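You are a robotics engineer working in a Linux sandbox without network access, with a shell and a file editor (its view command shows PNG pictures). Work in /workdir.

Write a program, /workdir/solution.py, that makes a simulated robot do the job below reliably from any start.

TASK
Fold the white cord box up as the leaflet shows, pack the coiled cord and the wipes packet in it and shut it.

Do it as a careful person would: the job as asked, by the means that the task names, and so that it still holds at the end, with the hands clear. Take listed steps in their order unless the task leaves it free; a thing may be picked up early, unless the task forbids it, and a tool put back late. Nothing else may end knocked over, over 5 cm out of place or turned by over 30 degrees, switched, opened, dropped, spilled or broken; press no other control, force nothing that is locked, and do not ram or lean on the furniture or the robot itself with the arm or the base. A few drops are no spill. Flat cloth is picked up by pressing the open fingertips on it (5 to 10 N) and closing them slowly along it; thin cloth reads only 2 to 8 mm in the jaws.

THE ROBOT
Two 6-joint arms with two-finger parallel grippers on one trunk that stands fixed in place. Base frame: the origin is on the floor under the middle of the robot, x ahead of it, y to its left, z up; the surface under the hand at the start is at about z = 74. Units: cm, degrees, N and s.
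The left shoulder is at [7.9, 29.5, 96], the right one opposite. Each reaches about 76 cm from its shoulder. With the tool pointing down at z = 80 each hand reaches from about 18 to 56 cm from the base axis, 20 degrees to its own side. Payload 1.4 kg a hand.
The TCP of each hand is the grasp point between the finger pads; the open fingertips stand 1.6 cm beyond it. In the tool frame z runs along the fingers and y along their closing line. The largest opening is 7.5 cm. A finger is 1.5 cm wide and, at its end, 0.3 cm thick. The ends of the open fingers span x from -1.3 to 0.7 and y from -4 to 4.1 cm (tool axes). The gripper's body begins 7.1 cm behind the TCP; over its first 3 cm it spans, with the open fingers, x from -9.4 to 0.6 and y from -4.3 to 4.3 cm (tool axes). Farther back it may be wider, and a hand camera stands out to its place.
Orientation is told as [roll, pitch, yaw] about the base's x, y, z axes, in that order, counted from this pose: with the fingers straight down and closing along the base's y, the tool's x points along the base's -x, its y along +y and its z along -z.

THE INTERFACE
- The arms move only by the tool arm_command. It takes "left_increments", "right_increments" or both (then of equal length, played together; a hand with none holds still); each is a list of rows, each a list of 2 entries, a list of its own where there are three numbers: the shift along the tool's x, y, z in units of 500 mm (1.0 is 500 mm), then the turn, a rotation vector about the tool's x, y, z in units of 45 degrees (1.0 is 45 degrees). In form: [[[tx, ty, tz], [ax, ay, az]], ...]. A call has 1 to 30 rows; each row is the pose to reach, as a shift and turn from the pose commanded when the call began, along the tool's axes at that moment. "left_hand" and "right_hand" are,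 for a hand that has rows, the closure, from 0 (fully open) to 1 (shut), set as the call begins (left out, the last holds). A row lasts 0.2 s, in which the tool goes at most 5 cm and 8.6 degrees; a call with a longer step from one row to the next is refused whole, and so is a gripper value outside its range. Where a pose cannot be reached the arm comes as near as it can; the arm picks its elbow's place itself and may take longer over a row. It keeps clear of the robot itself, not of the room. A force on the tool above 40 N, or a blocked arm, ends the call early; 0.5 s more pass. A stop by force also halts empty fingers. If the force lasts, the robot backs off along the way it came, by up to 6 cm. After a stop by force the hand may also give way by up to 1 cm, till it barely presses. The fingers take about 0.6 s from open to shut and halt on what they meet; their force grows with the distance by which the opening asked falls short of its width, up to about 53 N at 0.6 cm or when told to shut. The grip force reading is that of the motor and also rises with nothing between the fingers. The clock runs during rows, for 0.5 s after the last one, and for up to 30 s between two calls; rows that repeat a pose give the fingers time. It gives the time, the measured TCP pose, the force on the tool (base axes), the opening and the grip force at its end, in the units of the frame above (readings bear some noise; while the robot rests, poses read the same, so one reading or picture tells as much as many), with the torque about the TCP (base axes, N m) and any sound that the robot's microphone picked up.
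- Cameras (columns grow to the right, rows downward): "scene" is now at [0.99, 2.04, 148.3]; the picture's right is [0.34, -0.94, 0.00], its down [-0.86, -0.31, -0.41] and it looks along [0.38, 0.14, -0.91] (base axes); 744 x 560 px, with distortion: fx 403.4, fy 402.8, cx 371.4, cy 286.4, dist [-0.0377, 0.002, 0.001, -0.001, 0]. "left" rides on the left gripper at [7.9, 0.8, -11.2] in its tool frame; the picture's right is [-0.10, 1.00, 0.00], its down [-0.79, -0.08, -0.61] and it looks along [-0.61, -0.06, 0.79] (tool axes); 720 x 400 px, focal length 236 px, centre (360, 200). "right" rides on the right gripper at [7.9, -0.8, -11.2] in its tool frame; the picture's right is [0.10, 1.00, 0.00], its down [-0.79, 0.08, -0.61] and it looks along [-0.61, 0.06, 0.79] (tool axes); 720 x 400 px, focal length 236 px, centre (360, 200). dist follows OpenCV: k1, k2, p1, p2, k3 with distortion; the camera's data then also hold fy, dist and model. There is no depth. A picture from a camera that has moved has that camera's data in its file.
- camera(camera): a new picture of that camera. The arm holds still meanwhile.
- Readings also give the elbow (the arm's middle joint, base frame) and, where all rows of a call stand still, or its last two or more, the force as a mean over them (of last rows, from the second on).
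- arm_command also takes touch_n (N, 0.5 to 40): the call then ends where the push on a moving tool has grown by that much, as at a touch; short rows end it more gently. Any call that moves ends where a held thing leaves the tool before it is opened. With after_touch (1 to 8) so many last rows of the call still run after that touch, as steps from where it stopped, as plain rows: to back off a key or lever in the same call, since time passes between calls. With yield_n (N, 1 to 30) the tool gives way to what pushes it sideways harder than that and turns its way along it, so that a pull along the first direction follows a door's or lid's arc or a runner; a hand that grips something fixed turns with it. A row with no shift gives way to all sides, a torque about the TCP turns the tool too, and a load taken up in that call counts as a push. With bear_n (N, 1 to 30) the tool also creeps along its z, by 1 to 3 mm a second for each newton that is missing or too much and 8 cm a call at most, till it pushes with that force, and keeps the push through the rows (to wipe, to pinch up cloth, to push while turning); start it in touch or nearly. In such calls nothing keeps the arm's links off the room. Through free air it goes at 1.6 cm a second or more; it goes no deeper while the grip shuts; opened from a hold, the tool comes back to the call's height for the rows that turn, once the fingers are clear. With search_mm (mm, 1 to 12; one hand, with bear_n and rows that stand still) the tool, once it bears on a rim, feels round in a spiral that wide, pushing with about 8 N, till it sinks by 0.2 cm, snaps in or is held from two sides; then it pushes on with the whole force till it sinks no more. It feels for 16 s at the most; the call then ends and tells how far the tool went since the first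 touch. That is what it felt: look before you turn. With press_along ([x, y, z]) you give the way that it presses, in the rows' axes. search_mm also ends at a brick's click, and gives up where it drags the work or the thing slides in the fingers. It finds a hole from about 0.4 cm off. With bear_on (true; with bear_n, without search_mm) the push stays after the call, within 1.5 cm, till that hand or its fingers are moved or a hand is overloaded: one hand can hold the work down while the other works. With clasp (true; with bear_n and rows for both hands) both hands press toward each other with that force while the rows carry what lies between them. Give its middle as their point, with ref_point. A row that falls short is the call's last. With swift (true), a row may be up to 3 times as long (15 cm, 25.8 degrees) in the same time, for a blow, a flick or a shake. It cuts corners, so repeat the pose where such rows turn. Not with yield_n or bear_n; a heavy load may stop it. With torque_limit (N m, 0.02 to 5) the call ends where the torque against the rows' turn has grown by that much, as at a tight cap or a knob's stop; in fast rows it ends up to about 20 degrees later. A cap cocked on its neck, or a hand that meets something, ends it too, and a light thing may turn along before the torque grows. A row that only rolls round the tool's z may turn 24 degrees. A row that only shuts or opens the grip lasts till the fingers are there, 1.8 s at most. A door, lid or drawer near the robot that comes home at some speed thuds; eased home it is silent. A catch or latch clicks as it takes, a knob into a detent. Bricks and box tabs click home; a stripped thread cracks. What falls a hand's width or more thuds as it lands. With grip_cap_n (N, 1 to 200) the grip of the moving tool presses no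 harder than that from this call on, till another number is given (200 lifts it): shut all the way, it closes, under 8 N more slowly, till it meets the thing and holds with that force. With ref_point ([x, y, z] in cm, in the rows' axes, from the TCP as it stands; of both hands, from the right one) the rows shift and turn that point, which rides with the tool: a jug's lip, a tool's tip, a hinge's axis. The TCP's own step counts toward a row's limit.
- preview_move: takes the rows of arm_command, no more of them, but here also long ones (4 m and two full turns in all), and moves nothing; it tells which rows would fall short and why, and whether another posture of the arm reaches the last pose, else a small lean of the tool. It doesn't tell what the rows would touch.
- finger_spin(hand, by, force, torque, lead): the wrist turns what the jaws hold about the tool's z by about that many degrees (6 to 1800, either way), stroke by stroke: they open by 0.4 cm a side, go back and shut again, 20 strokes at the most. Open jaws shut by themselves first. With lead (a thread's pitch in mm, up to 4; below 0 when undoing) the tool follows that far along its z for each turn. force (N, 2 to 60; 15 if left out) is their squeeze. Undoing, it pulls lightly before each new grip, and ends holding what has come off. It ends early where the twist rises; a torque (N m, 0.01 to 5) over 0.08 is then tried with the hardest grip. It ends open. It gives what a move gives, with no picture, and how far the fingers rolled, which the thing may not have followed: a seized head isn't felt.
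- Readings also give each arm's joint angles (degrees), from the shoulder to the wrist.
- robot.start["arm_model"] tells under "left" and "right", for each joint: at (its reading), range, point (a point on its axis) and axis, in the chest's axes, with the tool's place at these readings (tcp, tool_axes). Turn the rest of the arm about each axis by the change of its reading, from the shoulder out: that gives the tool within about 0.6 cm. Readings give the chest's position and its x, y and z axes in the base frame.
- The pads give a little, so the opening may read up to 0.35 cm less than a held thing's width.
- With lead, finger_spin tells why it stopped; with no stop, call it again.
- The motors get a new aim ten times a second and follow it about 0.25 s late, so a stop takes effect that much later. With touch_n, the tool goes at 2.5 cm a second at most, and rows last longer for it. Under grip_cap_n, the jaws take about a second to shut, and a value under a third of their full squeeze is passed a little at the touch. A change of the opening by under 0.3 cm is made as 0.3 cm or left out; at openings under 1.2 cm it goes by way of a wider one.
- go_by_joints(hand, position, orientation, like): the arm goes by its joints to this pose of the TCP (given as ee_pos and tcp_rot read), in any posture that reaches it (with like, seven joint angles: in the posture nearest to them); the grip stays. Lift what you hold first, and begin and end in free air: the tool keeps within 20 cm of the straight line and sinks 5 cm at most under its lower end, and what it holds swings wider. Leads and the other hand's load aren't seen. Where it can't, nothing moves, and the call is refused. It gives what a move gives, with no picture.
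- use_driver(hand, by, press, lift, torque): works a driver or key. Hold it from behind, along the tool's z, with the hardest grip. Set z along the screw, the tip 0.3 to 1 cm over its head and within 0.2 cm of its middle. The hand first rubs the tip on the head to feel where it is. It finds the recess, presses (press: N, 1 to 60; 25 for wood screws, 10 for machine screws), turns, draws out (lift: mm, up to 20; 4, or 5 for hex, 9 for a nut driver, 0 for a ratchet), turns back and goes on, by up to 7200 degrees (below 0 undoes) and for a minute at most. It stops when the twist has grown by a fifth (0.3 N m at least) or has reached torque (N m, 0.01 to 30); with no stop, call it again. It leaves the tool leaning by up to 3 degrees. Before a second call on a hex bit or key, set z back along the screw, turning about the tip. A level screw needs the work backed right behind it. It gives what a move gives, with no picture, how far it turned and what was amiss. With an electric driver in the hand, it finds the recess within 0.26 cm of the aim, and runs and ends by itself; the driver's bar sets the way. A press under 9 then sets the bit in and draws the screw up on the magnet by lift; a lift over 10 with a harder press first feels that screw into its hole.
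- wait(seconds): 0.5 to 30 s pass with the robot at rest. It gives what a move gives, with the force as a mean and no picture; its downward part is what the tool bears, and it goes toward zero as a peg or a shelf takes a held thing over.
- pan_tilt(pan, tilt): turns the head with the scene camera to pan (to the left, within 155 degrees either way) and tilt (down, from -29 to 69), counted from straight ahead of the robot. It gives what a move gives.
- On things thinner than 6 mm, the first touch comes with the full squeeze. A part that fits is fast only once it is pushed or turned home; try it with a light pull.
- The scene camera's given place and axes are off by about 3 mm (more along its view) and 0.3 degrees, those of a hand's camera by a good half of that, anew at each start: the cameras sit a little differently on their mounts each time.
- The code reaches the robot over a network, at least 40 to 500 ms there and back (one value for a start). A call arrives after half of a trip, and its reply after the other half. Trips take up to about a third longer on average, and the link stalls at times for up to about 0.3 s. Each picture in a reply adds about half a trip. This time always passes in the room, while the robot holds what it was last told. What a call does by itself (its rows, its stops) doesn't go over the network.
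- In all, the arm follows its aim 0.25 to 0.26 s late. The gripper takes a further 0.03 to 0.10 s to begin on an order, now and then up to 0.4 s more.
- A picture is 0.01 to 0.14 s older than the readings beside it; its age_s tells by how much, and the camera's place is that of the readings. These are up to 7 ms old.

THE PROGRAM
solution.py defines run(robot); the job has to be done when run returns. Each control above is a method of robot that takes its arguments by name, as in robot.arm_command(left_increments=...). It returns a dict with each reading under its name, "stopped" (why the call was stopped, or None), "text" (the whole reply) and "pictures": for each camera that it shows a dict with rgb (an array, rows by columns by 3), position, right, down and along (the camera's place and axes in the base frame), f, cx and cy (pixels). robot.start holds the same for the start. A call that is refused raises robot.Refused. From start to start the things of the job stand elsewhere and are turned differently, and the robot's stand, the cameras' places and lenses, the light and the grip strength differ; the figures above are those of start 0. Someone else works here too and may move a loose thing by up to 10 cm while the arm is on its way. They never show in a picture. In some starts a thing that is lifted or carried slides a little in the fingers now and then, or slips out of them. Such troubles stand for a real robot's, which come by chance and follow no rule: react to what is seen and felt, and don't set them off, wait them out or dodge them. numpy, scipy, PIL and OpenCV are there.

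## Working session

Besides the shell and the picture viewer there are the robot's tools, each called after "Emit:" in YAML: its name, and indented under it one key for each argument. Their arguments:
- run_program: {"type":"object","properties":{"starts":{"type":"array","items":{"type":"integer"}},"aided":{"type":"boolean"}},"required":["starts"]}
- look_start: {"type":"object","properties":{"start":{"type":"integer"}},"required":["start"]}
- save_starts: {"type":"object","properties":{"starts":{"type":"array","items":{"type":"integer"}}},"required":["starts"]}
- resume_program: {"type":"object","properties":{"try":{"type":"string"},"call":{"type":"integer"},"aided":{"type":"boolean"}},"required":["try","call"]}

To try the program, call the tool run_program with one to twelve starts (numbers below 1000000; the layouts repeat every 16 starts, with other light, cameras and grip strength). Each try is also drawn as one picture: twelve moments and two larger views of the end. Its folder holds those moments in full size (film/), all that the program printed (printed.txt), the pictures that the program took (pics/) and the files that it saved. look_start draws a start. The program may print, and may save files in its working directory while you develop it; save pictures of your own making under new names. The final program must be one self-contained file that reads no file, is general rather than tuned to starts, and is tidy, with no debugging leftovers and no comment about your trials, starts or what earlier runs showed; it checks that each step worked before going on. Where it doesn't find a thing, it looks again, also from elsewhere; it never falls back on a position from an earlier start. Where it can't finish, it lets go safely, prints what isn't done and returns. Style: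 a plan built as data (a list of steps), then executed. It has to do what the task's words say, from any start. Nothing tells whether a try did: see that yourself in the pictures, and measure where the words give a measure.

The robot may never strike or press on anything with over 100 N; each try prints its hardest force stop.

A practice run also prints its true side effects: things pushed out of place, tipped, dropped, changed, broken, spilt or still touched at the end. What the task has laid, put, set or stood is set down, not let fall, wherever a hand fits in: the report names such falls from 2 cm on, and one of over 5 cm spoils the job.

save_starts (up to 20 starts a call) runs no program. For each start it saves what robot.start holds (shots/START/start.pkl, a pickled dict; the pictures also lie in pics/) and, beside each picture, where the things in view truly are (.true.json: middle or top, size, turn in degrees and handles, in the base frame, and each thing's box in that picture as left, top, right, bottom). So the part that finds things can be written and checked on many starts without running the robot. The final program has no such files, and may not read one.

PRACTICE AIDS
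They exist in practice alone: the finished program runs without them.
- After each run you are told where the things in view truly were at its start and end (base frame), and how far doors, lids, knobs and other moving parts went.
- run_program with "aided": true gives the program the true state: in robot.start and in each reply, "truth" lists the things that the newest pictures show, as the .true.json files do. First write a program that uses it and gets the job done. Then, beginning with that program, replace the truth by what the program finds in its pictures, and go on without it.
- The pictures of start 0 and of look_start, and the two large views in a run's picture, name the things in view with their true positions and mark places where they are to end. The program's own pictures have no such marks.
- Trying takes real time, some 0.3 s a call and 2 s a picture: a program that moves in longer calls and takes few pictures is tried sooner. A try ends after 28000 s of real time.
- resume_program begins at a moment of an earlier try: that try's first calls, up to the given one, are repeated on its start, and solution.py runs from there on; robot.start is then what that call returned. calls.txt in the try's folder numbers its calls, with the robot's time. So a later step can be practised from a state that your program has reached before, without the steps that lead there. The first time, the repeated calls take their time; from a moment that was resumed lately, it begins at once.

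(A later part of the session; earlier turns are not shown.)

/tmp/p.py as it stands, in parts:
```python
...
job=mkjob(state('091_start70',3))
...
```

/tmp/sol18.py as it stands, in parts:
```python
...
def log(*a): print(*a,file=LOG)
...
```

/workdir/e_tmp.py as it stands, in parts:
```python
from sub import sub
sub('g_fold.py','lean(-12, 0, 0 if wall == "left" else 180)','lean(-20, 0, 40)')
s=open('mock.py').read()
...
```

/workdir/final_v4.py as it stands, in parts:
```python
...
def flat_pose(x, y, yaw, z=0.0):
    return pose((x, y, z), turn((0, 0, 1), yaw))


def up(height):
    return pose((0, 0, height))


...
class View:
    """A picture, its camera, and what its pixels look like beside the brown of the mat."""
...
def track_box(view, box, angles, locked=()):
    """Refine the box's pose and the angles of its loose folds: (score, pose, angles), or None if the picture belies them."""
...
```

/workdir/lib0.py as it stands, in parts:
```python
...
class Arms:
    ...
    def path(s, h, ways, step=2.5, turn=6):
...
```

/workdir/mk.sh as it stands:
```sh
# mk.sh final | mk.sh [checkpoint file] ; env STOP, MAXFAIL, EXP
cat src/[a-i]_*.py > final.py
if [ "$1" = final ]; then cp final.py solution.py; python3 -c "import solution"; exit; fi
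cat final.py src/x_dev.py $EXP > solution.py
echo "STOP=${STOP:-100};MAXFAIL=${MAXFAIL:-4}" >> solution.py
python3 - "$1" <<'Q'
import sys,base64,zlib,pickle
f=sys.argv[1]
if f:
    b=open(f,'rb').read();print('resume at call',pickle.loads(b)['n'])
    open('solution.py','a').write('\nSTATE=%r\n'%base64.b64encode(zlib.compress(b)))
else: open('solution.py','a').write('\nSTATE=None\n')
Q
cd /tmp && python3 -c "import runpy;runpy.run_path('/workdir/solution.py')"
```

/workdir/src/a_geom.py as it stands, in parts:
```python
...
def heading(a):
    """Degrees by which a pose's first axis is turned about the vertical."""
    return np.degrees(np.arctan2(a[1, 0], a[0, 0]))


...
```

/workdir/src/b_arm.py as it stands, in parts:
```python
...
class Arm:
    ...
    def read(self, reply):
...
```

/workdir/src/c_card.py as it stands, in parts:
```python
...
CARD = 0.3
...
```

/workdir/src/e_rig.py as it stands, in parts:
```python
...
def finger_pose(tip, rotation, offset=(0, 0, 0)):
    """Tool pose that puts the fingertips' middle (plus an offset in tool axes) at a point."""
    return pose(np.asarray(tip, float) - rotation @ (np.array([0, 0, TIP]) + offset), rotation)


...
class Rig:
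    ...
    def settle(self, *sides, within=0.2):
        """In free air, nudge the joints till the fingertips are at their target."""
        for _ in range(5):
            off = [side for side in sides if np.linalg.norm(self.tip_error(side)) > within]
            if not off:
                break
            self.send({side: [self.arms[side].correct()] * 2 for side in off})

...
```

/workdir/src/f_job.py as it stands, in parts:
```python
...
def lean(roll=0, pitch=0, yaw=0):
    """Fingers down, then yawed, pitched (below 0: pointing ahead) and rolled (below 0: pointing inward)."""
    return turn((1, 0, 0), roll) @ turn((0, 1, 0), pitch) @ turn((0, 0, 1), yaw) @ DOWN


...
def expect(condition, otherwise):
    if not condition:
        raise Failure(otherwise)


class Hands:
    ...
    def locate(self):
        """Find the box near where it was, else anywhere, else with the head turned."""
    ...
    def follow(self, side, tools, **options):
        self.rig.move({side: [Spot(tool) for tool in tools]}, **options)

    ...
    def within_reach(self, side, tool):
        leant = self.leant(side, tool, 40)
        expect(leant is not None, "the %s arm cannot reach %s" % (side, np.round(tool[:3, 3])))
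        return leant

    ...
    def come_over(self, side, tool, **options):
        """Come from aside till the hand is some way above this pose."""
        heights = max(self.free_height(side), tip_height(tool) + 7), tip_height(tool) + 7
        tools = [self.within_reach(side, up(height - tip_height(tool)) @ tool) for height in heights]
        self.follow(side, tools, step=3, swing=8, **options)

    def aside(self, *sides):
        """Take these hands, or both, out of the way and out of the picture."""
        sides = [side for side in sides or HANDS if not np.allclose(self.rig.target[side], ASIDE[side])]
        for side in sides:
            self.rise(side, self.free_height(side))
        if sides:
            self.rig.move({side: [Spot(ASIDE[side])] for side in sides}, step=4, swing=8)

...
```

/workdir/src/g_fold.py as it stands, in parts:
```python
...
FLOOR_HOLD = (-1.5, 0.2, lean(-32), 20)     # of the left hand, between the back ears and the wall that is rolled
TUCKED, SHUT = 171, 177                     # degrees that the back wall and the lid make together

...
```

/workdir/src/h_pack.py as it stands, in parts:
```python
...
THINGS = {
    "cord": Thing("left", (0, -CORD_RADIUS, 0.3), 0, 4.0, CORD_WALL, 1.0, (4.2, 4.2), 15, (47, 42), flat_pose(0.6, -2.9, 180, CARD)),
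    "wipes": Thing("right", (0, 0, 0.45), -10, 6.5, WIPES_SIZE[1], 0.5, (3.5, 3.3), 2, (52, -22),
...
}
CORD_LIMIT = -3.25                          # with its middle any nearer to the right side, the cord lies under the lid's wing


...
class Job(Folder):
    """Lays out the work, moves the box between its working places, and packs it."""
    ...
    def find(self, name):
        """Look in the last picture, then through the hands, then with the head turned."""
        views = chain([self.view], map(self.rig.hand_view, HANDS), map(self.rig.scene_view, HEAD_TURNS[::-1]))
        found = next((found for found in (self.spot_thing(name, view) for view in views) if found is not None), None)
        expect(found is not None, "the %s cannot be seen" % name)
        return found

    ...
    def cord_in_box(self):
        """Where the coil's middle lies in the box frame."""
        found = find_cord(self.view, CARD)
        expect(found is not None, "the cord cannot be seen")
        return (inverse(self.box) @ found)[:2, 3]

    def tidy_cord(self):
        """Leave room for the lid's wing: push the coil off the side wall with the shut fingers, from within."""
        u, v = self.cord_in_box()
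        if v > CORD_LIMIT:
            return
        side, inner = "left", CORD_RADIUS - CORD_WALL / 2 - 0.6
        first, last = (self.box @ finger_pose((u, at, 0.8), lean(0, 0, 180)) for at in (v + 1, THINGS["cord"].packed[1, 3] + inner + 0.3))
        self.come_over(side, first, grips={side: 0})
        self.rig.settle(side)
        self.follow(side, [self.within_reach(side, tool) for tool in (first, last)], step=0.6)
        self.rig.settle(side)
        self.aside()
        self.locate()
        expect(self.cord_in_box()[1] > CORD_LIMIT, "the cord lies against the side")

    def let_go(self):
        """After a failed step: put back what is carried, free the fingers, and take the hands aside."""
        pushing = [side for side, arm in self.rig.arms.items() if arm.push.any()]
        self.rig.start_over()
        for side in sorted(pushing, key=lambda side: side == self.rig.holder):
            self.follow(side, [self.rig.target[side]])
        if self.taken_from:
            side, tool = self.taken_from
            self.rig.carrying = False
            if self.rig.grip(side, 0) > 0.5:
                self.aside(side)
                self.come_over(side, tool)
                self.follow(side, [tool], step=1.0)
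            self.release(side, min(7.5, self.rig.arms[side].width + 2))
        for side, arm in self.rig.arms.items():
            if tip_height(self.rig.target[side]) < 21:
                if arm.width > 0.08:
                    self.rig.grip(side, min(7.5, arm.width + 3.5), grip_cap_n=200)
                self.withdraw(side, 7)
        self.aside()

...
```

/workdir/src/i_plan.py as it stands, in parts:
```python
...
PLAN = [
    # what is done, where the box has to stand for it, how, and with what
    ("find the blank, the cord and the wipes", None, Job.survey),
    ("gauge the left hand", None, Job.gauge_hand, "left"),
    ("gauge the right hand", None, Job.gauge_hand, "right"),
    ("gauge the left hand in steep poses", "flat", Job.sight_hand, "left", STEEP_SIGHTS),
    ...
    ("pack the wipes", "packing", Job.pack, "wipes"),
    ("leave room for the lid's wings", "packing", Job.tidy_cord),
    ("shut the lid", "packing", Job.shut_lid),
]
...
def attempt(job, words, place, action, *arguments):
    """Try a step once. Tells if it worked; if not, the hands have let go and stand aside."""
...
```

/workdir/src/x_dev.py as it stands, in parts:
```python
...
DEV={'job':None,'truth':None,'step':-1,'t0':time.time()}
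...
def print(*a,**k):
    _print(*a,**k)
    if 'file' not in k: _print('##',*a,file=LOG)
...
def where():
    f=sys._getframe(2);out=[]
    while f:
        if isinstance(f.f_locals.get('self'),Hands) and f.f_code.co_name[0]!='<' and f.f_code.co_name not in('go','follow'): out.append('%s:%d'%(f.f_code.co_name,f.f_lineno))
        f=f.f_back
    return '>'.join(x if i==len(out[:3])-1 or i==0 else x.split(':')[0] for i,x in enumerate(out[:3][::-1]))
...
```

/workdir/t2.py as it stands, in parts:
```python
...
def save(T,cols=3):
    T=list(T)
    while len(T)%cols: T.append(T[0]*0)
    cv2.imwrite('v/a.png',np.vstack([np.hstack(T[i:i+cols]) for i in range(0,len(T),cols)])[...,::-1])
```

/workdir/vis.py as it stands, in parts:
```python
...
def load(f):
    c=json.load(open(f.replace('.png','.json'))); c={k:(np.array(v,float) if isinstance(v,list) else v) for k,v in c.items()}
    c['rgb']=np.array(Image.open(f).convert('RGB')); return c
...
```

```bash
cd /workdir && cat > /tmp/cs2.py <<'E'
import re,glob,sys,numpy as np
for f in sys.argv[1:]:
    L=open('runs/%s/log.txt'%f).read().split('\n');on=False;print(f)
    for l in L:
        if l.startswith('==== step'): on='pack the cord' in l
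        if not on: continue
        m=re.search(r'\| ([\d.-]+) ([\d.-]+) [\d.-]+ y([\d.-]+) t\S+.* C\(([\d.-]+) ([\d.-]+) ([\d.-]+) y(\S+) t(\S+)\)',l)
        if m and ('put_down' in l or 'LOC' in l):
            bx,by,yaw,cx,cy,cz,cyaw,t=map(float,m.groups())
            c,s=np.cos(np.radians(yaw)),np.sin(np.radians(yaw))
            u,v=c*(cx-bx)+s*(cy-by),-s*(cx-bx)+c*(cy-by)
            if abs(u)<5 and abs(v)<7: print('  ',l.split('|')[0][:95].ljust(95),'C %.2f %.2f %.1f yaw %.0f t%.0f'%(u,v,cz,(cyaw-yaw)%180,t))
E
python3 /tmp/cs2.py 086_start51 091_start75 086_start58 086_start56 091_start71 086_start45 | cut -c1-150; grep -n "shut_lid\|LOC" runs/078_start32/log.txt | tail -8 | cut -c1-260; ls shots | head -3; python3 - <<'E'
import json,glob
from PIL import Image
t=json.load(open(glob.glob('/workdir/shots/0/pics/*scene.true.json')[0]))
t=t if isinstance(t,list) else t.get('things',t)
for x in t:
    if 'coiled' in x['name'] or 'inside' in x['name']: print(x)
E
```

```text
086_start51
   524 pack:1601>put_down>come_over:976  l(-2.0 1.0 7.2) e(-1.1 0.4 -0.4) p(0 0 0) w1.53           C -0.11 -1.80 81.8 yaw 63 t2
   525 pack:1601>put_down:1575  l(-1.1 0.7 6.9) e(-0.2 0.1 -0.7) p(0 0 0) w1.53                    C -0.52 -2.60 81.5 yaw 63 t0
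   526 pack:1601>put_down:1575  l(-1.1 0.9 7.6) e(-0.2 0.3 0.0) p(0 0 0) w1.53                     C -0.22 -2.50 82.4 yaw 63 t0
   527 pack:1601>put_down:1575  l(-1.1 0.8 7.3) e(-0.2 0.2 -0.3) p(0 0 0) w1.53                    C -0.22 -2.60 82.0 yaw 63 t1
   528 pack:1601>put_down:1575  l(-1.0 0.8 7.3) e(-0.1 0.2 -0.3) p(0 0 0) w1.53                    C -0.32 -2.70 82.0 yaw 63 t0
   529 pack:1601>put_down:1575  l(-1.2 0.4 7.3) e(-0.3 -0.2 -0.3) p(0 0 0) w1.53                   C -0.52 -2.60 82.0 yaw 63 t0
   530 pack:1601>put_down:1576  l(-1.6 0.8 0.4) e(-0.7 0.2 -0.2) p(0 0 0) w1.53                    C -0.22 -2.30 75.1 yaw 63 t1
   531 pack:1601>put_down>release:1582  l(-1.8 0.7 0.4) e(-0.9 0.1 -0.2) p(0 0 0) w2.64            C -0.32 -2.40 75.1 yaw 63 t0
   534 pack:1601>put_down>aside:984  l(-3.8 31.4 24.5) e(0.1 -0.2 0.2) p(0 0 0) w2.64              C -0.30 -2.30 75.1 yaw 63 t0
   535 LOC 33.9 3.5 y90.0 Ls89 Rs89 Lf90 Rf90 Lb90 Rb90 F89 T82 I97 B38 D3 Lw90 Rw89 P52           C -0.30 -2.30 75.1 yaw 63 t0
091_start75
   721 pack:1657>put_down>come_over:1011  l(-1.5 0.8 7.3) e(-0.6 0.2 -0.3) p(0 0 0) w1.44          C 0.02 -2.40 82.1 yaw 71 t1
   722 pack:1657>put_down:1631  l(-0.8 0.5 7.4) e(0.1 -0.1 -0.2) p(0 0 0) w1.44                    C -0.48 -2.80 82.2 yaw 70 t1
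   723 pack:1657>put_down:1631  l(-1.1 0.6 7.5) e(-0.2 -0.0 -0.1) p(0 0 0) w1.44                   C -0.28 -2.70 82.3 yaw 70 t0
   724 pack:1657>put_down:1632  l(-1.3 0.7 0.4) e(-0.4 0.1 -0.2) p(0 0 0) w1.44                    C -0.18 -2.60 75.3 yaw 70 t0
   725 pack:1657>put_down>release:1638  l(-1.1 0.6 0.4) e(-0.2 -0.0 -0.2) p(0 0 0) w2.65           C -0.28 -2.70 75.1 yaw 70 t0
   728 pack:1657>put_down>aside:1019  l(-3.9 31.7 24.1) e(0.0 0.3 -0.3) p(0 0 0) w2.65             C -0.26 -2.70 75.1 yaw 71 t0
   729 LOC 33.8 3.6 y89.8 Ls89 Rs89 Lf90 Rf90 Lb90 Rb90 F89 T82 I97 B43 D3 Lw89 Rw89 P51           C -0.26 -2.70 75.1 yaw 71 t0
086_start58
   524 pack:1601>put_down>come_over:976  l(-2.1 1.0 7.2) e(-1.2 0.4 -0.4) p(0 0 0) w1.15           C 1.02 -1.89 80.4 yaw 76 t8
   525 pack:1601>put_down:1575  l(-1.0 0.5 7.1) e(-0.1 -0.1 -0.5) p(0 0 0) w1.15                   C 0.33 -2.80 80.4 yaw 75 t6
   526 pack:1601>put_down:1575  l(-0.8 0.6 7.7) e(0.1 -0.0 0.1) p(0 0 0) w1.15                     C 0.53 -3.09 81.1 yaw 75 t6
   527 pack:1601>put_down:1576  l(-1.3 1.0 1.6) e(-0.4 0.4 1.0) p(0 0 0) w1.18                     C 0.93 -2.79 75.1 yaw 75 t0
   528 pack:1601>put_down>release:1582  l(-1.0 0.9 0.4) e(-0.1 0.3 -0.2) p(0 0 0) w2.56            C 0.83 -2.69 75.1 yaw 74 t0
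   531 pack:1601>put_down>aside:984  l(-4.1 31.4 24.4) e(-0.0 0.2 0.0) p(0 0 0) w2.56              C 0.80 -2.70 75.1 yaw 73 t0
   532 LOC 33.8 3.8 y89.5 Ls89 Rs89 Lf90 Rf90 Lb90 Rb90 F89 T82 I97 B40 D3 Lw87 Rw88 P51           C 0.80 -2.70 75.1 yaw 73 t0
086_start56
   517 pack:1601>put_down>come_over:976  l(-1.7 1.1 7.4) e(-0.8 0.5 -0.2) p(0 0 0) w1.34           C 0.89 -2.11 82.0 yaw 76 t4
   518 pack:1601>put_down:1575  l(-1.0 0.5 7.1) e(-0.1 -0.1 -0.5) p(0 0 0) w1.34                   C 0.38 -2.80 81.9 yaw 75 t3
   519 pack:1601>put_down:1575  l(-0.9 0.7 7.7) e(-0.0 0.1 0.1) p(0 0 0) w1.34                     C 0.38 -2.80 82.4 yaw 75 t3
   520 pack:1601>put_down:1576  l(-1.2 1.1 0.6) e(-0.3 0.5 -0.0) p(0 0 0) w1.34                    C 0.78 -2.61 75.3 yaw 75 t3
   521 pack:1601>put_down>release:1582  l(-1.0 0.9 0.5) e(-0.1 0.3 -0.1) p(0 0 0) w2.65            C 0.68 -2.70 75.1 yaw 75 t0
   524 pack:1601>put_down>aside:984  l(-3.7 31.5 24.3) e(0.0 0.2 -0.1) p(0 0 0) w2.65              C 0.70 -2.70 75.1 yaw 75 t0
   525 LOC 34.2 3.8 y90.7 Ls89 Rs89 Lf90 Rf90 Lb90 Rb90 F89 T82 I97 B42 D1 Lw86 Rw88 P52           C 0.70 -2.70 75.1 yaw 75 t0
091_start71
   678 pack:1657>put_down>come_over:1011  l(-1.9 1.1 7.3) e(-1.0 0.5 -0.3) p(0 0 0) w1.48          C 0.60 -2.00 82.1 yaw 70 t2
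   679 pack:1657>put_down:1631  l(-0.8 0.6 7.3) e(0.1 -0.0 -0.3) p(0 0 0) w1.48                    C 0.00 -3.00 82.2 yaw 69 t1
   680 pack:1657>put_down:1631  l(-0.7 0.5 7.8) e(0.2 -0.1 0.2) p(0 0 0) w1.48                     C 0.00 -3.10 82.6 yaw 69 t1
   681 pack:1657>put_down:1631  l(-0.9 0.7 7.5) e(-0.0 0.1 -0.1) p(0 0 0) w1.48                    C 0.30 -2.80 82.4 yaw 69 t0
   682 pack:1657>put_down:1632  l(-1.2 1.0 0.5) e(-0.3 0.4 -0.1) p(0 0 0) w1.48                    C 0.50 -2.60 75.3 yaw 70 t0
   683 pack:1657>put_down>release:1638  l(-1.2 0.9 0.2) e(-0.3 0.3 -0.4) p(0 0 0) w2.57            C 0.40 -2.70 75.1 yaw 70 t0
   686 pack:1657>put_down>aside:1019  l(-4.2 31.6 24.2) e(0.0 0.3 -0.2) p(0 0 0) w2.57             C 0.40 -2.70 75.1 yaw 70 t0
   687 LOC 34.3 3.7 y90.0 Ls89 Rs89 Lf90 Rf90 Lb90 Rb90 F89 T82 I97 B43 D2 Lw88 Rw88 P51           C 0.40 -2.70 75.1 yaw 70 t0
086_start45
   534 pack:1601>put_down>come_over:976  l(-1.4 1.0 7.3) e(-0.5 0.4 -0.3) p(0 0 0) w1.54           C -0.11 -2.60 81.9 yaw 62 t1
   535 pack:1601>put_down:1575  l(-0.8 0.5 7.5) e(0.1 -0.1 -0.1) p(0 0 0) w1.54                    C -0.71 -3.10 82.0 yaw 62 t1
   536 pack:1601>put_down:1575  l(-0.9 0.6 7.5) e(-0.0 0.0 -0.1) p(0 0 0) w1.54                    C -0.61 -3.00 82.0 yaw 62 t1
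   537 pack:1601>put_down:1576  l(-1.3 1.0 0.5) e(-0.4 0.4 -0.1) p(0 0 0) w1.54                    C -0.11 -2.70 75.1 yaw 62 t0
   538 pack:1601>put_down>release:1582  l(-1.4 1.0 0.6) e(-0.5 0.4 0.0) p(0 0 0) w2.62             C -0.10 -2.60 75.1 yaw 62 t0
   541 pack:1601>put_down>aside:984  l(-3.6 31.2 24.1) e(0.4 0.0 -0.2) p(0 0 0) w2.62              C -0.10 -2.60 75.1 yaw 62 t0
   542 LOC 34.1 3.8 y90.2 Ls89 Rs89 Lf90 Rf90 Lb90 Rb90 F89 T82 I97 B41 D2 Lw89 Rw89 P50           C -0.10 -2.60 75.1 yaw 62 t0
644:633 shut_lid:1317>tuck_flap:1306  l(0.1 -2.9 5.7) e(0.1 0.3 0.0) p(0 -1 -2) w6.61 | Ls89 Rs89 Lb89 Rb89 F90 T82 I98 B87 D87 Lw89 Rw88 P91 | 34.4 3.6 74.1 y90.6 t0
645:634 shut_lid:1317>tuck_flap:1306  l(0.0 -3.0 5.5) e(0.0 0.2 -0.2) p(0 -2 -2) w6.62 | Ls89 Rs89 Lb89 Rb89 F90 T82 I98 B87 D90 Lw89 Rw88 P89 | 34.4 3.6 74.1 y90.6 t0
646:635 shut_lid:1317>tuck_flap:1306  l(-0.2 -3.6 5.8) e(-0.2 -0.5 0.0) p(0 -2 -1) w6.61 | Ls89 Rs89 Lb89 Rb89 F90 T82 I98 B87 D89 Lw89 Rw88 P90 | 34.4 3.6 74.1 y90.6 t0
647:636 shut_lid:1317>tuck_flap:1306  l(0.1 -3.3 5.7) e(0.1 -0.1 -0.0) p(0 -1 -1) w6.61 | Ls89 Rs89 Lb89 Rb89 F90 T82 I98 B87 D89 Lw89 Rw88 P90 | 34.4 3.6 74.1 y90.6 t0
650:639 shut_lid:1317>tuck_flap>aside:977  r(-3.9 38.1 24.3) e(0.6 -0.6 -0.0) p(0 0 0) w0.00 | Ls89 Rs89 Lb89 Rb89 F89 T82 I98 B87 D89 Lw89 Rw88 P90 | 34.4 3.6 74.1 y90.6 t0
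653:642 shut_lid:1317>tuck_flap>aside:977  l(-3.6 31.2 24.4) e(0.1 -0.1 0.1) p(0 0 0) w6.61 | Lb89 Rb89 T82 B87 D89 Lw89 | 34.4 3.6 74.1 y90.9 t0
654:643 LOC 65.4 -4.4 y-11.3 Ls105 Rs89 Lf94 Rf82 Lb91 Rb75 F88 T74 I99 B49 D4 Lw89 Rw81 P63 || Ls89 F89 T82 B87 D89 Lw89 C(37.2 3.7 75.1 y159 t0) W(29.5 3.2 75.1 y90 t0)
660:647 LOC 65.4 -4.4 y-11.3 Ls104 Rs89 Lf94 Rf82 Lb91 Rb75 F89 T74 I99 B56 D46 Lw89 Rw81 P60 || Ls89 F89 T82 B87 D89 Lw89 C(37.2 3.7 75.1 y159 t0) W(29.5 3.2 75.1 y90 t0)
0
1
10
{'name': 'coiled cord', 'centre': [23.4, 23.4, 74.8], 'size': [9.2, 9.2, 1.6], 'yaw': -84.0, 'tilt': 0, 'foot_top_z': [74.0, 75.6], 'box': [289, 286, 337, 331]}
{'name': 'white cord box inside', 'top': [41.4, 10.6, 74.3], 'size': [14.1, 8.8], 'yaw': -25.0}
```

```bash
cd /workdir && find . -name "*.png" -newer final_v1.py | grep -v film | head; ls v | head -60; find . -path "*pics*" -name "*scene.png" | wc -l;  find runs -path "*pics*" -name "*scene.png" | cut -d/ -f2 | sort | uniq -c
```

```text
./v/a.png
a.png
b.png
m0.png
m1.png
m2.png
m3.png
20
      1 102_start162
      2 103_start162
```

```bash
cd /workdir; grep -h "LOC" runs/08[68]*/log.txt runs/091*/log.txt runs/100*/log.txt | python3 -c "
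import sys,re
out=[]
for l in sys.stdin:
    a,b=l.split('||')
    m=re.search(r' B(\d+) D(\d+)',a);n=re.search(r' B(\d+) D(\d+)',b)
    if m and n and int(n.group(2))>80: out.append((int(n.group(1))+int(n.group(2)),int(m.group(1))+int(m.group(2))))
import collections
print(sorted(collections.Counter(out).items()))
"
cat > /tmp/est.py <<'E'
import sys,json,numpy as np
sys.path.insert(0,'/workdir')
from PIL import Image
import final_v4 as S
for n in ('909','926'):
    d=json.load(open('/workdir/runs/103_start162/pics/%s_scene.json'%n));d['rgb']=np.array(Image.open('/workdir/runs/103_start162/pics/%s_scene.png'%n).convert('RGB'))
    if 'f' not in d: print(d.keys())
    for lift in (-0.4,0,0.4):
        v=S.View(d);v.pose=S.up(lift)@v.pose
        locked={**S.ROLLED,'left front ear':90,'right front ear':90,'left back ear':90,'right back ear':90}
        for g in ((88,93,86),(87,87,90)):
            r=S.track_box(v,S.flat_pose(33.7,3.8,90,S.TABLE_Z),{**locked,'left lid wing':89,'right lid wing':89,**dict(zip(S.LID,g))},locked)
            print(n,lift,g,r and (r[0],round(r[2]['back wall'],1),round(r[2]['lid'],1)))
E
python3 /tmp/est.py 2>&1 | tail -14
python3 - <<'E'
import json,glob
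from PIL import Image
W=Image.new('RGB',(1500,1000));k=0
for f in sorted(glob.glob('/workdir/shots/*/pics/*left.true.json')):
    t=json.load(open(f));t=t if isinstance(t,list) else t.get('things',t)
    for x in t:
        if 'coiled' in x['name'] and k<6 and x['box'][2]-x['box'][0]>50:
            b=x['box'];im=Image.open(f.replace('.true.json','.png')).crop((b[0]-10,b[1]-10,b[2]+10,b[3]+10)).resize((500,500),Image.LANCZOS);W.paste(im,((k%3)*500,(k//3)*500));k+=1
W.save('/workdir/v/a.png');print(k)
E
```

```text
[((176, 178), 3), ((176, 179), 6), ((177, 179), 2), ((177, 180), 9), ((177, 181), 1), ((178, 178), 1), ((178, 180), 2), ((178, 181), 5), ((179, 182), 2), ((180, 182), 1), ((181, 182), 2), ((181, 183), 15), ((181, 184), 1), ((182, 182), 1), ((182, 183), 2), ((182, 184), 3), ((183, 183), 6), ((183, 184), 3), ((184, 184), 1)]
909 -0.4 (88, 93, 86) (101, np.float64(86.2), np.float64(94.3))
909 -0.4 (87, 87, 90) (97, np.float64(86.2), np.float64(95.4))
909 0 (88, 93, 86) (110, np.float64(85.3), np.float64(93.5))
909 0 (87, 87, 90) (104, np.float64(85.3), np.float64(95.3))
909 0.4 (88, 93, 86) (122, np.float64(84.4), np.float64(94.1))
909 0.4 (87, 87, 90) (110, np.float64(84.4), np.float64(93.1))
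926 -0.4 (88, 93, 86) (103, np.float64(86.2), np.float64(94.5))
926 -0.4 (87, 87, 90) (99, np.float64(86.2), np.float64(95.3))
926 0 (88, 93, 86) (110, np.float64(85.3), np.float64(93.0))
926 0 (87, 87, 90) (107, np.float64(85.3), np.float64(95.2))
926 0.4 (88, 93, 86) (124, np.float64(84.4), np.float64(93.8))
926 0.4 (87, 87, 90) (117, np.float64(84.4), np.float64(93.3))Traceback (most recent call last):
  File "<stdin>", line 7, in <module>
KeyError: 'box'
```

View /workdir/v/a.png

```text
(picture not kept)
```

```bash
cd /workdir && python3 - <<'E'
import json,glob
from PIL import Image
W=Image.new('RGB',(1200,800));k=0
for f in sorted(glob.glob('/workdir/shots/*/pics/*left.true.json')):
    t=json.load(open(f));t=t if isinstance(t,list) else t.get('things',t)
    for x in t:
        if 'coiled' in x['name'] and k<6 and 'box' in x and x['box'][2]-x['box'][0]>50:
            b=x['box'];im=Image.open(f.replace('.true.json','.png')).crop((b[0]-10,b[1]-10,b[2]+10,b[3]+10)).resize((400,400),Image.LANCZOS);W.paste(im,((k%3)*400,(k//3)*400));k+=1;print(f,x['yaw'])
W.save('/workdir/v/b.png');print(k)
E
grep -n "tidy_cord" runs/0[89]*/log.txt | head -24 | cut -c1-250
```

```text
/workdir/shots/0/pics/000_left.true.json -84.0
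/workdir/shots/10/pics/000_left.true.json -80.0
/workdir/shots/11/pics/000_left.true.json 171.0
/workdir/shots/12/pics/000_left.true.json 98.0
/workdir/shots/14/pics/000_left.true.json 137.0
/workdir/shots/15/pics/000_left.true.json -123.0
6
runs/091_start72/log.txt:591:738 tidy_cord:1674>come_over:1011  l(1.7 0.6 7.6) e(-0.7 0.3 -0.2) p(0 0 0) w0.00 | Ls89 Rs89 Lb91 Rb91 F90 T81 I98 B40 Lw90 Rw89 P53 | 34.3 3.3 74.1 y90.0 t0
runs/091_start72/log.txt:592:739 tidy_cord:1675  l(2.6 0.1 7.4) e(0.2 -0.2 -0.4) p(0 0 0) w0.00 | Ls89 Rs89 Lb91 Rb91 F90 T81 I98 B40 Lw90 Rw89 P53 | 34.3 3.3 74.1 y90.0 t0
runs/091_start72/log.txt:593:740 tidy_cord:1675  l(2.4 0.4 7.6) e(0.0 0.0 -0.2) p(0 0 0) w0.00 | Ls89 Rs89 Lb91 Rb91 F90 T81 I98 B40 Lw90 Rw89 P53 | 34.3 3.3 74.1 y90.0 t0
runs/091_start72/log.txt:594:741 tidy_cord:1676  l(0.1 0.4 0.6) e(-0.1 0.1 -0.2) p(0 0 0) w0.00 | Ls89 Rs89 Lb91 Rb91 F90 T81 I98 B40 Lw90 Rw89 P53 | 34.3 3.3 74.1 y90.0 t0
runs/091_start72/log.txt:596:743 tidy_cord:1678>aside:1019  l(-3.8 31.9 24.5) e(0.0 0.4 0.2) p(0 0 0) w0.00 | Lw90 Rw89 P53 | 34.3 3.3 74.1 y0.0 t0
```

View /workdir/v/b.png

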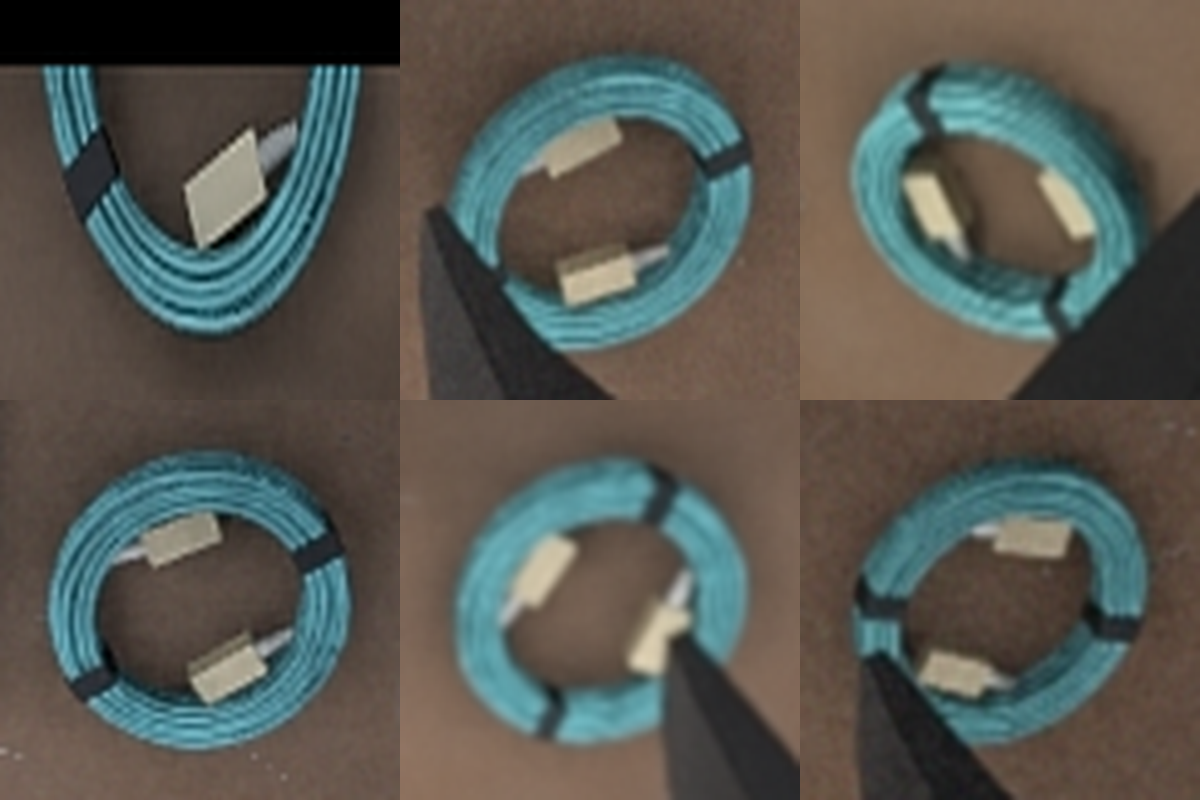

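```bash
cd /workdir; ls runs/102_start162/film runs/103_start162/film runs/102_start162/pics; grep -n "tidy_cord" -B3 -A3 runs/091_start72/log.txt | grep LOC | cut -c1-330; python3 - <<'E'
from PIL import Image
import glob
for f in sorted(glob.glob('runs/102_start162/film/*'))[:2]: print(f,Image.open(f).size)
E
```

```text
runs/102_start162/film:
00_0s.png
01_49s.png
02_87s.png
03_141s.png
04_200s.png
05_326s.png
06_456s.png
07_670s.png
08_782s.png
09_964s.png
10_1129s.png
11_1292s.png

runs/102_start162/pics:
908_scene.json
908_scene.png
909_left.json
909_left.png

runs/103_start162/film:
00_1291s.png
01_1291s.png
02_1291s.png
03_1291s.png
04_1291s.png
05_1291s.png
06_1324s.png
07_1324s.png
08_1324s.png
09_1324s.png
10_1324s.png
11_1324s.png
590-737 LOC 34.0 3.5 y90.4 Ls89 Rs89 Lf90 Rf90 Lb90 Rb90 F89 T82 I97 B38 D4 Lw89 Rw90 P51 || B40 Lw90 Rw89 P53 | 34.3 3.3 74.1 y90.0 t0 C(37.7 3.6 75.1 y-20 t0) W(29.5 2.8 75.1 y89 t0)
597-744 LOC 34.0 3.5 y90.4 Ls89 Rs89 Lf90 Rf90 Lb90 Rb90 F89 T82 I97 B38 D4 Lw89 Rw90 P51 || Lw90 Rw89 P53 | 34.3 3.3 74.1 y0.0 t0 C(36.9 3.4 75.1 y-21 t0) W(29.5 2.8 75.1 y89 t0)
runs/102_start162/film/00_0s.png (640, 400)
runs/102_start162/film/01_49s.png (640, 400)
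```

View /workdir/runs/102_start162/film.png

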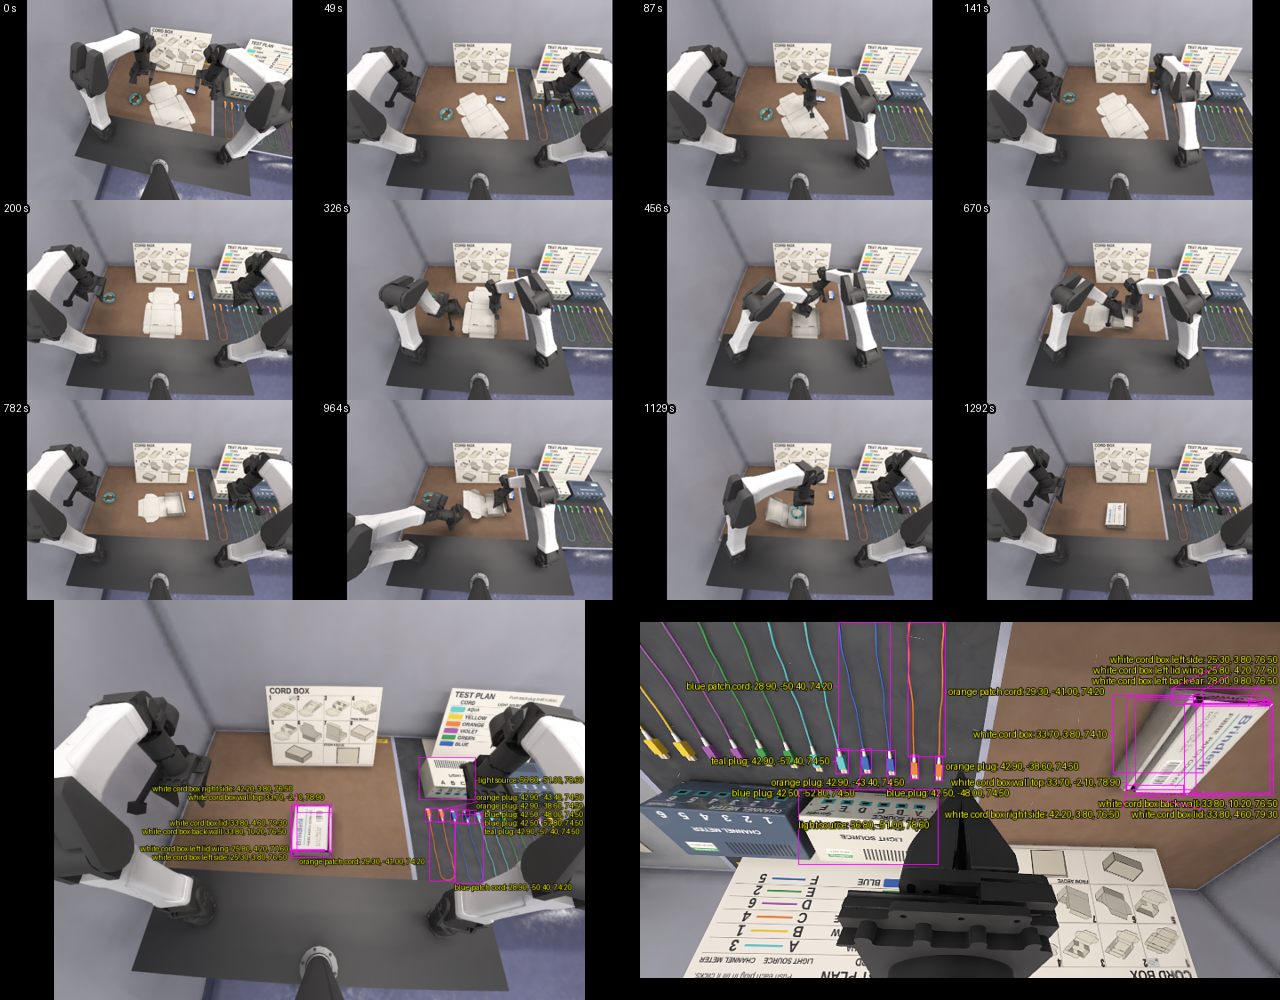

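```bash
cd /workdir && cat > /tmp/ed.py <<'E'
import sys
sys.path.insert(0,'/workdir'); from sub import sub
sub('h_pack.py','flat_pose(0.6, -2.9, 180, CARD)','flat_pose(0.9, -2.9, 180, CARD)')
sub('h_pack.py','''CORD_LIMIT = -3.25                          # with its middle any nearer to the right side, the cord lies under the lid's wing
''','''CORD_NUDGES = {
    # a part of the lid: along which axis of the box the coil's middle has to pass what limit to be clear of it,
    # and where fingertips that push it there end
    "flap": (0, -0.2, 2.45),
    "wing": (1, -3.25, -0.2),
}
''')
s=open('/workdir/src/h_pack.py').read()
a=s.index('    def tidy_cord(self):');b=s.index('    def let_go(self):')
s=s[:a]+'''    def tidy_cord(self, part):
        """Leave room for the lid's flap or wing: push the coil off the wall with the shut fingers, from within."""
        side, (axis, limit, end) = "left", CORD_NUDGES[part]
        middle = self.cord_in_box()
        if middle[axis] > limit:
            return
        pushed = np.where(np.arange(2) == axis, end, middle)
        first, last = (self.box @ finger_pose((*at, 0.8), lean(0, 0, 180)) for at in (middle, pushed))
        self.come_over(side, first, grips={side: 0})
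        self.rig.settle(side)
        self.follow(side, [self.within_reach(side, tool) for tool in (first, last)], step=0.6)
        self.rig.settle(side)
        self.aside()
        self.locate()
        expect(self.cord_in_box()[axis] > limit, "the cord lies under the lid's " + part)

'''+s[b:]
open('/workdir/src/h_pack.py','w').write(s)
sub('i_plan.py','''    ("leave room for the lid's wings", "packing", Job.tidy_cord),
''','''    ("leave room for the lid's flap", "packing", Job.tidy_cord, "flap"),
    ("leave room for the lid's wing", "packing", Job.tidy_cord, "wing"),
''')
sub('g_fold.py','TUCKED, SHUT = 171, 177 ','TUCKED, SHUT = 171, 180.5')
E
python3 /tmp/ed.py; grep -n "^TUCKED" src/g_fold.py
cat > /tmp/exp_push.py <<'E'
def exp(job,first):
    for st in PLAN[:2]: attempt(job,*st)
    def cord():
        job.locate()
        t=[t for t in DEV['truth'] if t['name']=='coiled cord'][0];return np.array(t['centre']),t['yaw']
    for k in range(2):
        c0,y0=cord();lying=job.find('cord');side='left'
        first,last=(lying@finger_pose((-x,0,0.5),lean()) for x in (0,2.95))
        job.come_over(side,first,grips={side:0});job.rig.settle(side)
        job.follow(side,[job.within_reach(side,t) for t in (first,last)],step=0.6);job.rig.settle(side)
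        job.aside();c1,y1=cord()
        print('push',lying[:3,3].round(1),round(heading(lying)),c0,'moved',(lying[:3,:3].T@(c1-c0)).round(2),'yaw',y0,y1)
E
EXP=/tmp/exp_push.py bash mk.sh
```

```text
11:TUCKED, SHUT = 171, 180.5                    # degrees that the back wall and the lid make together
```

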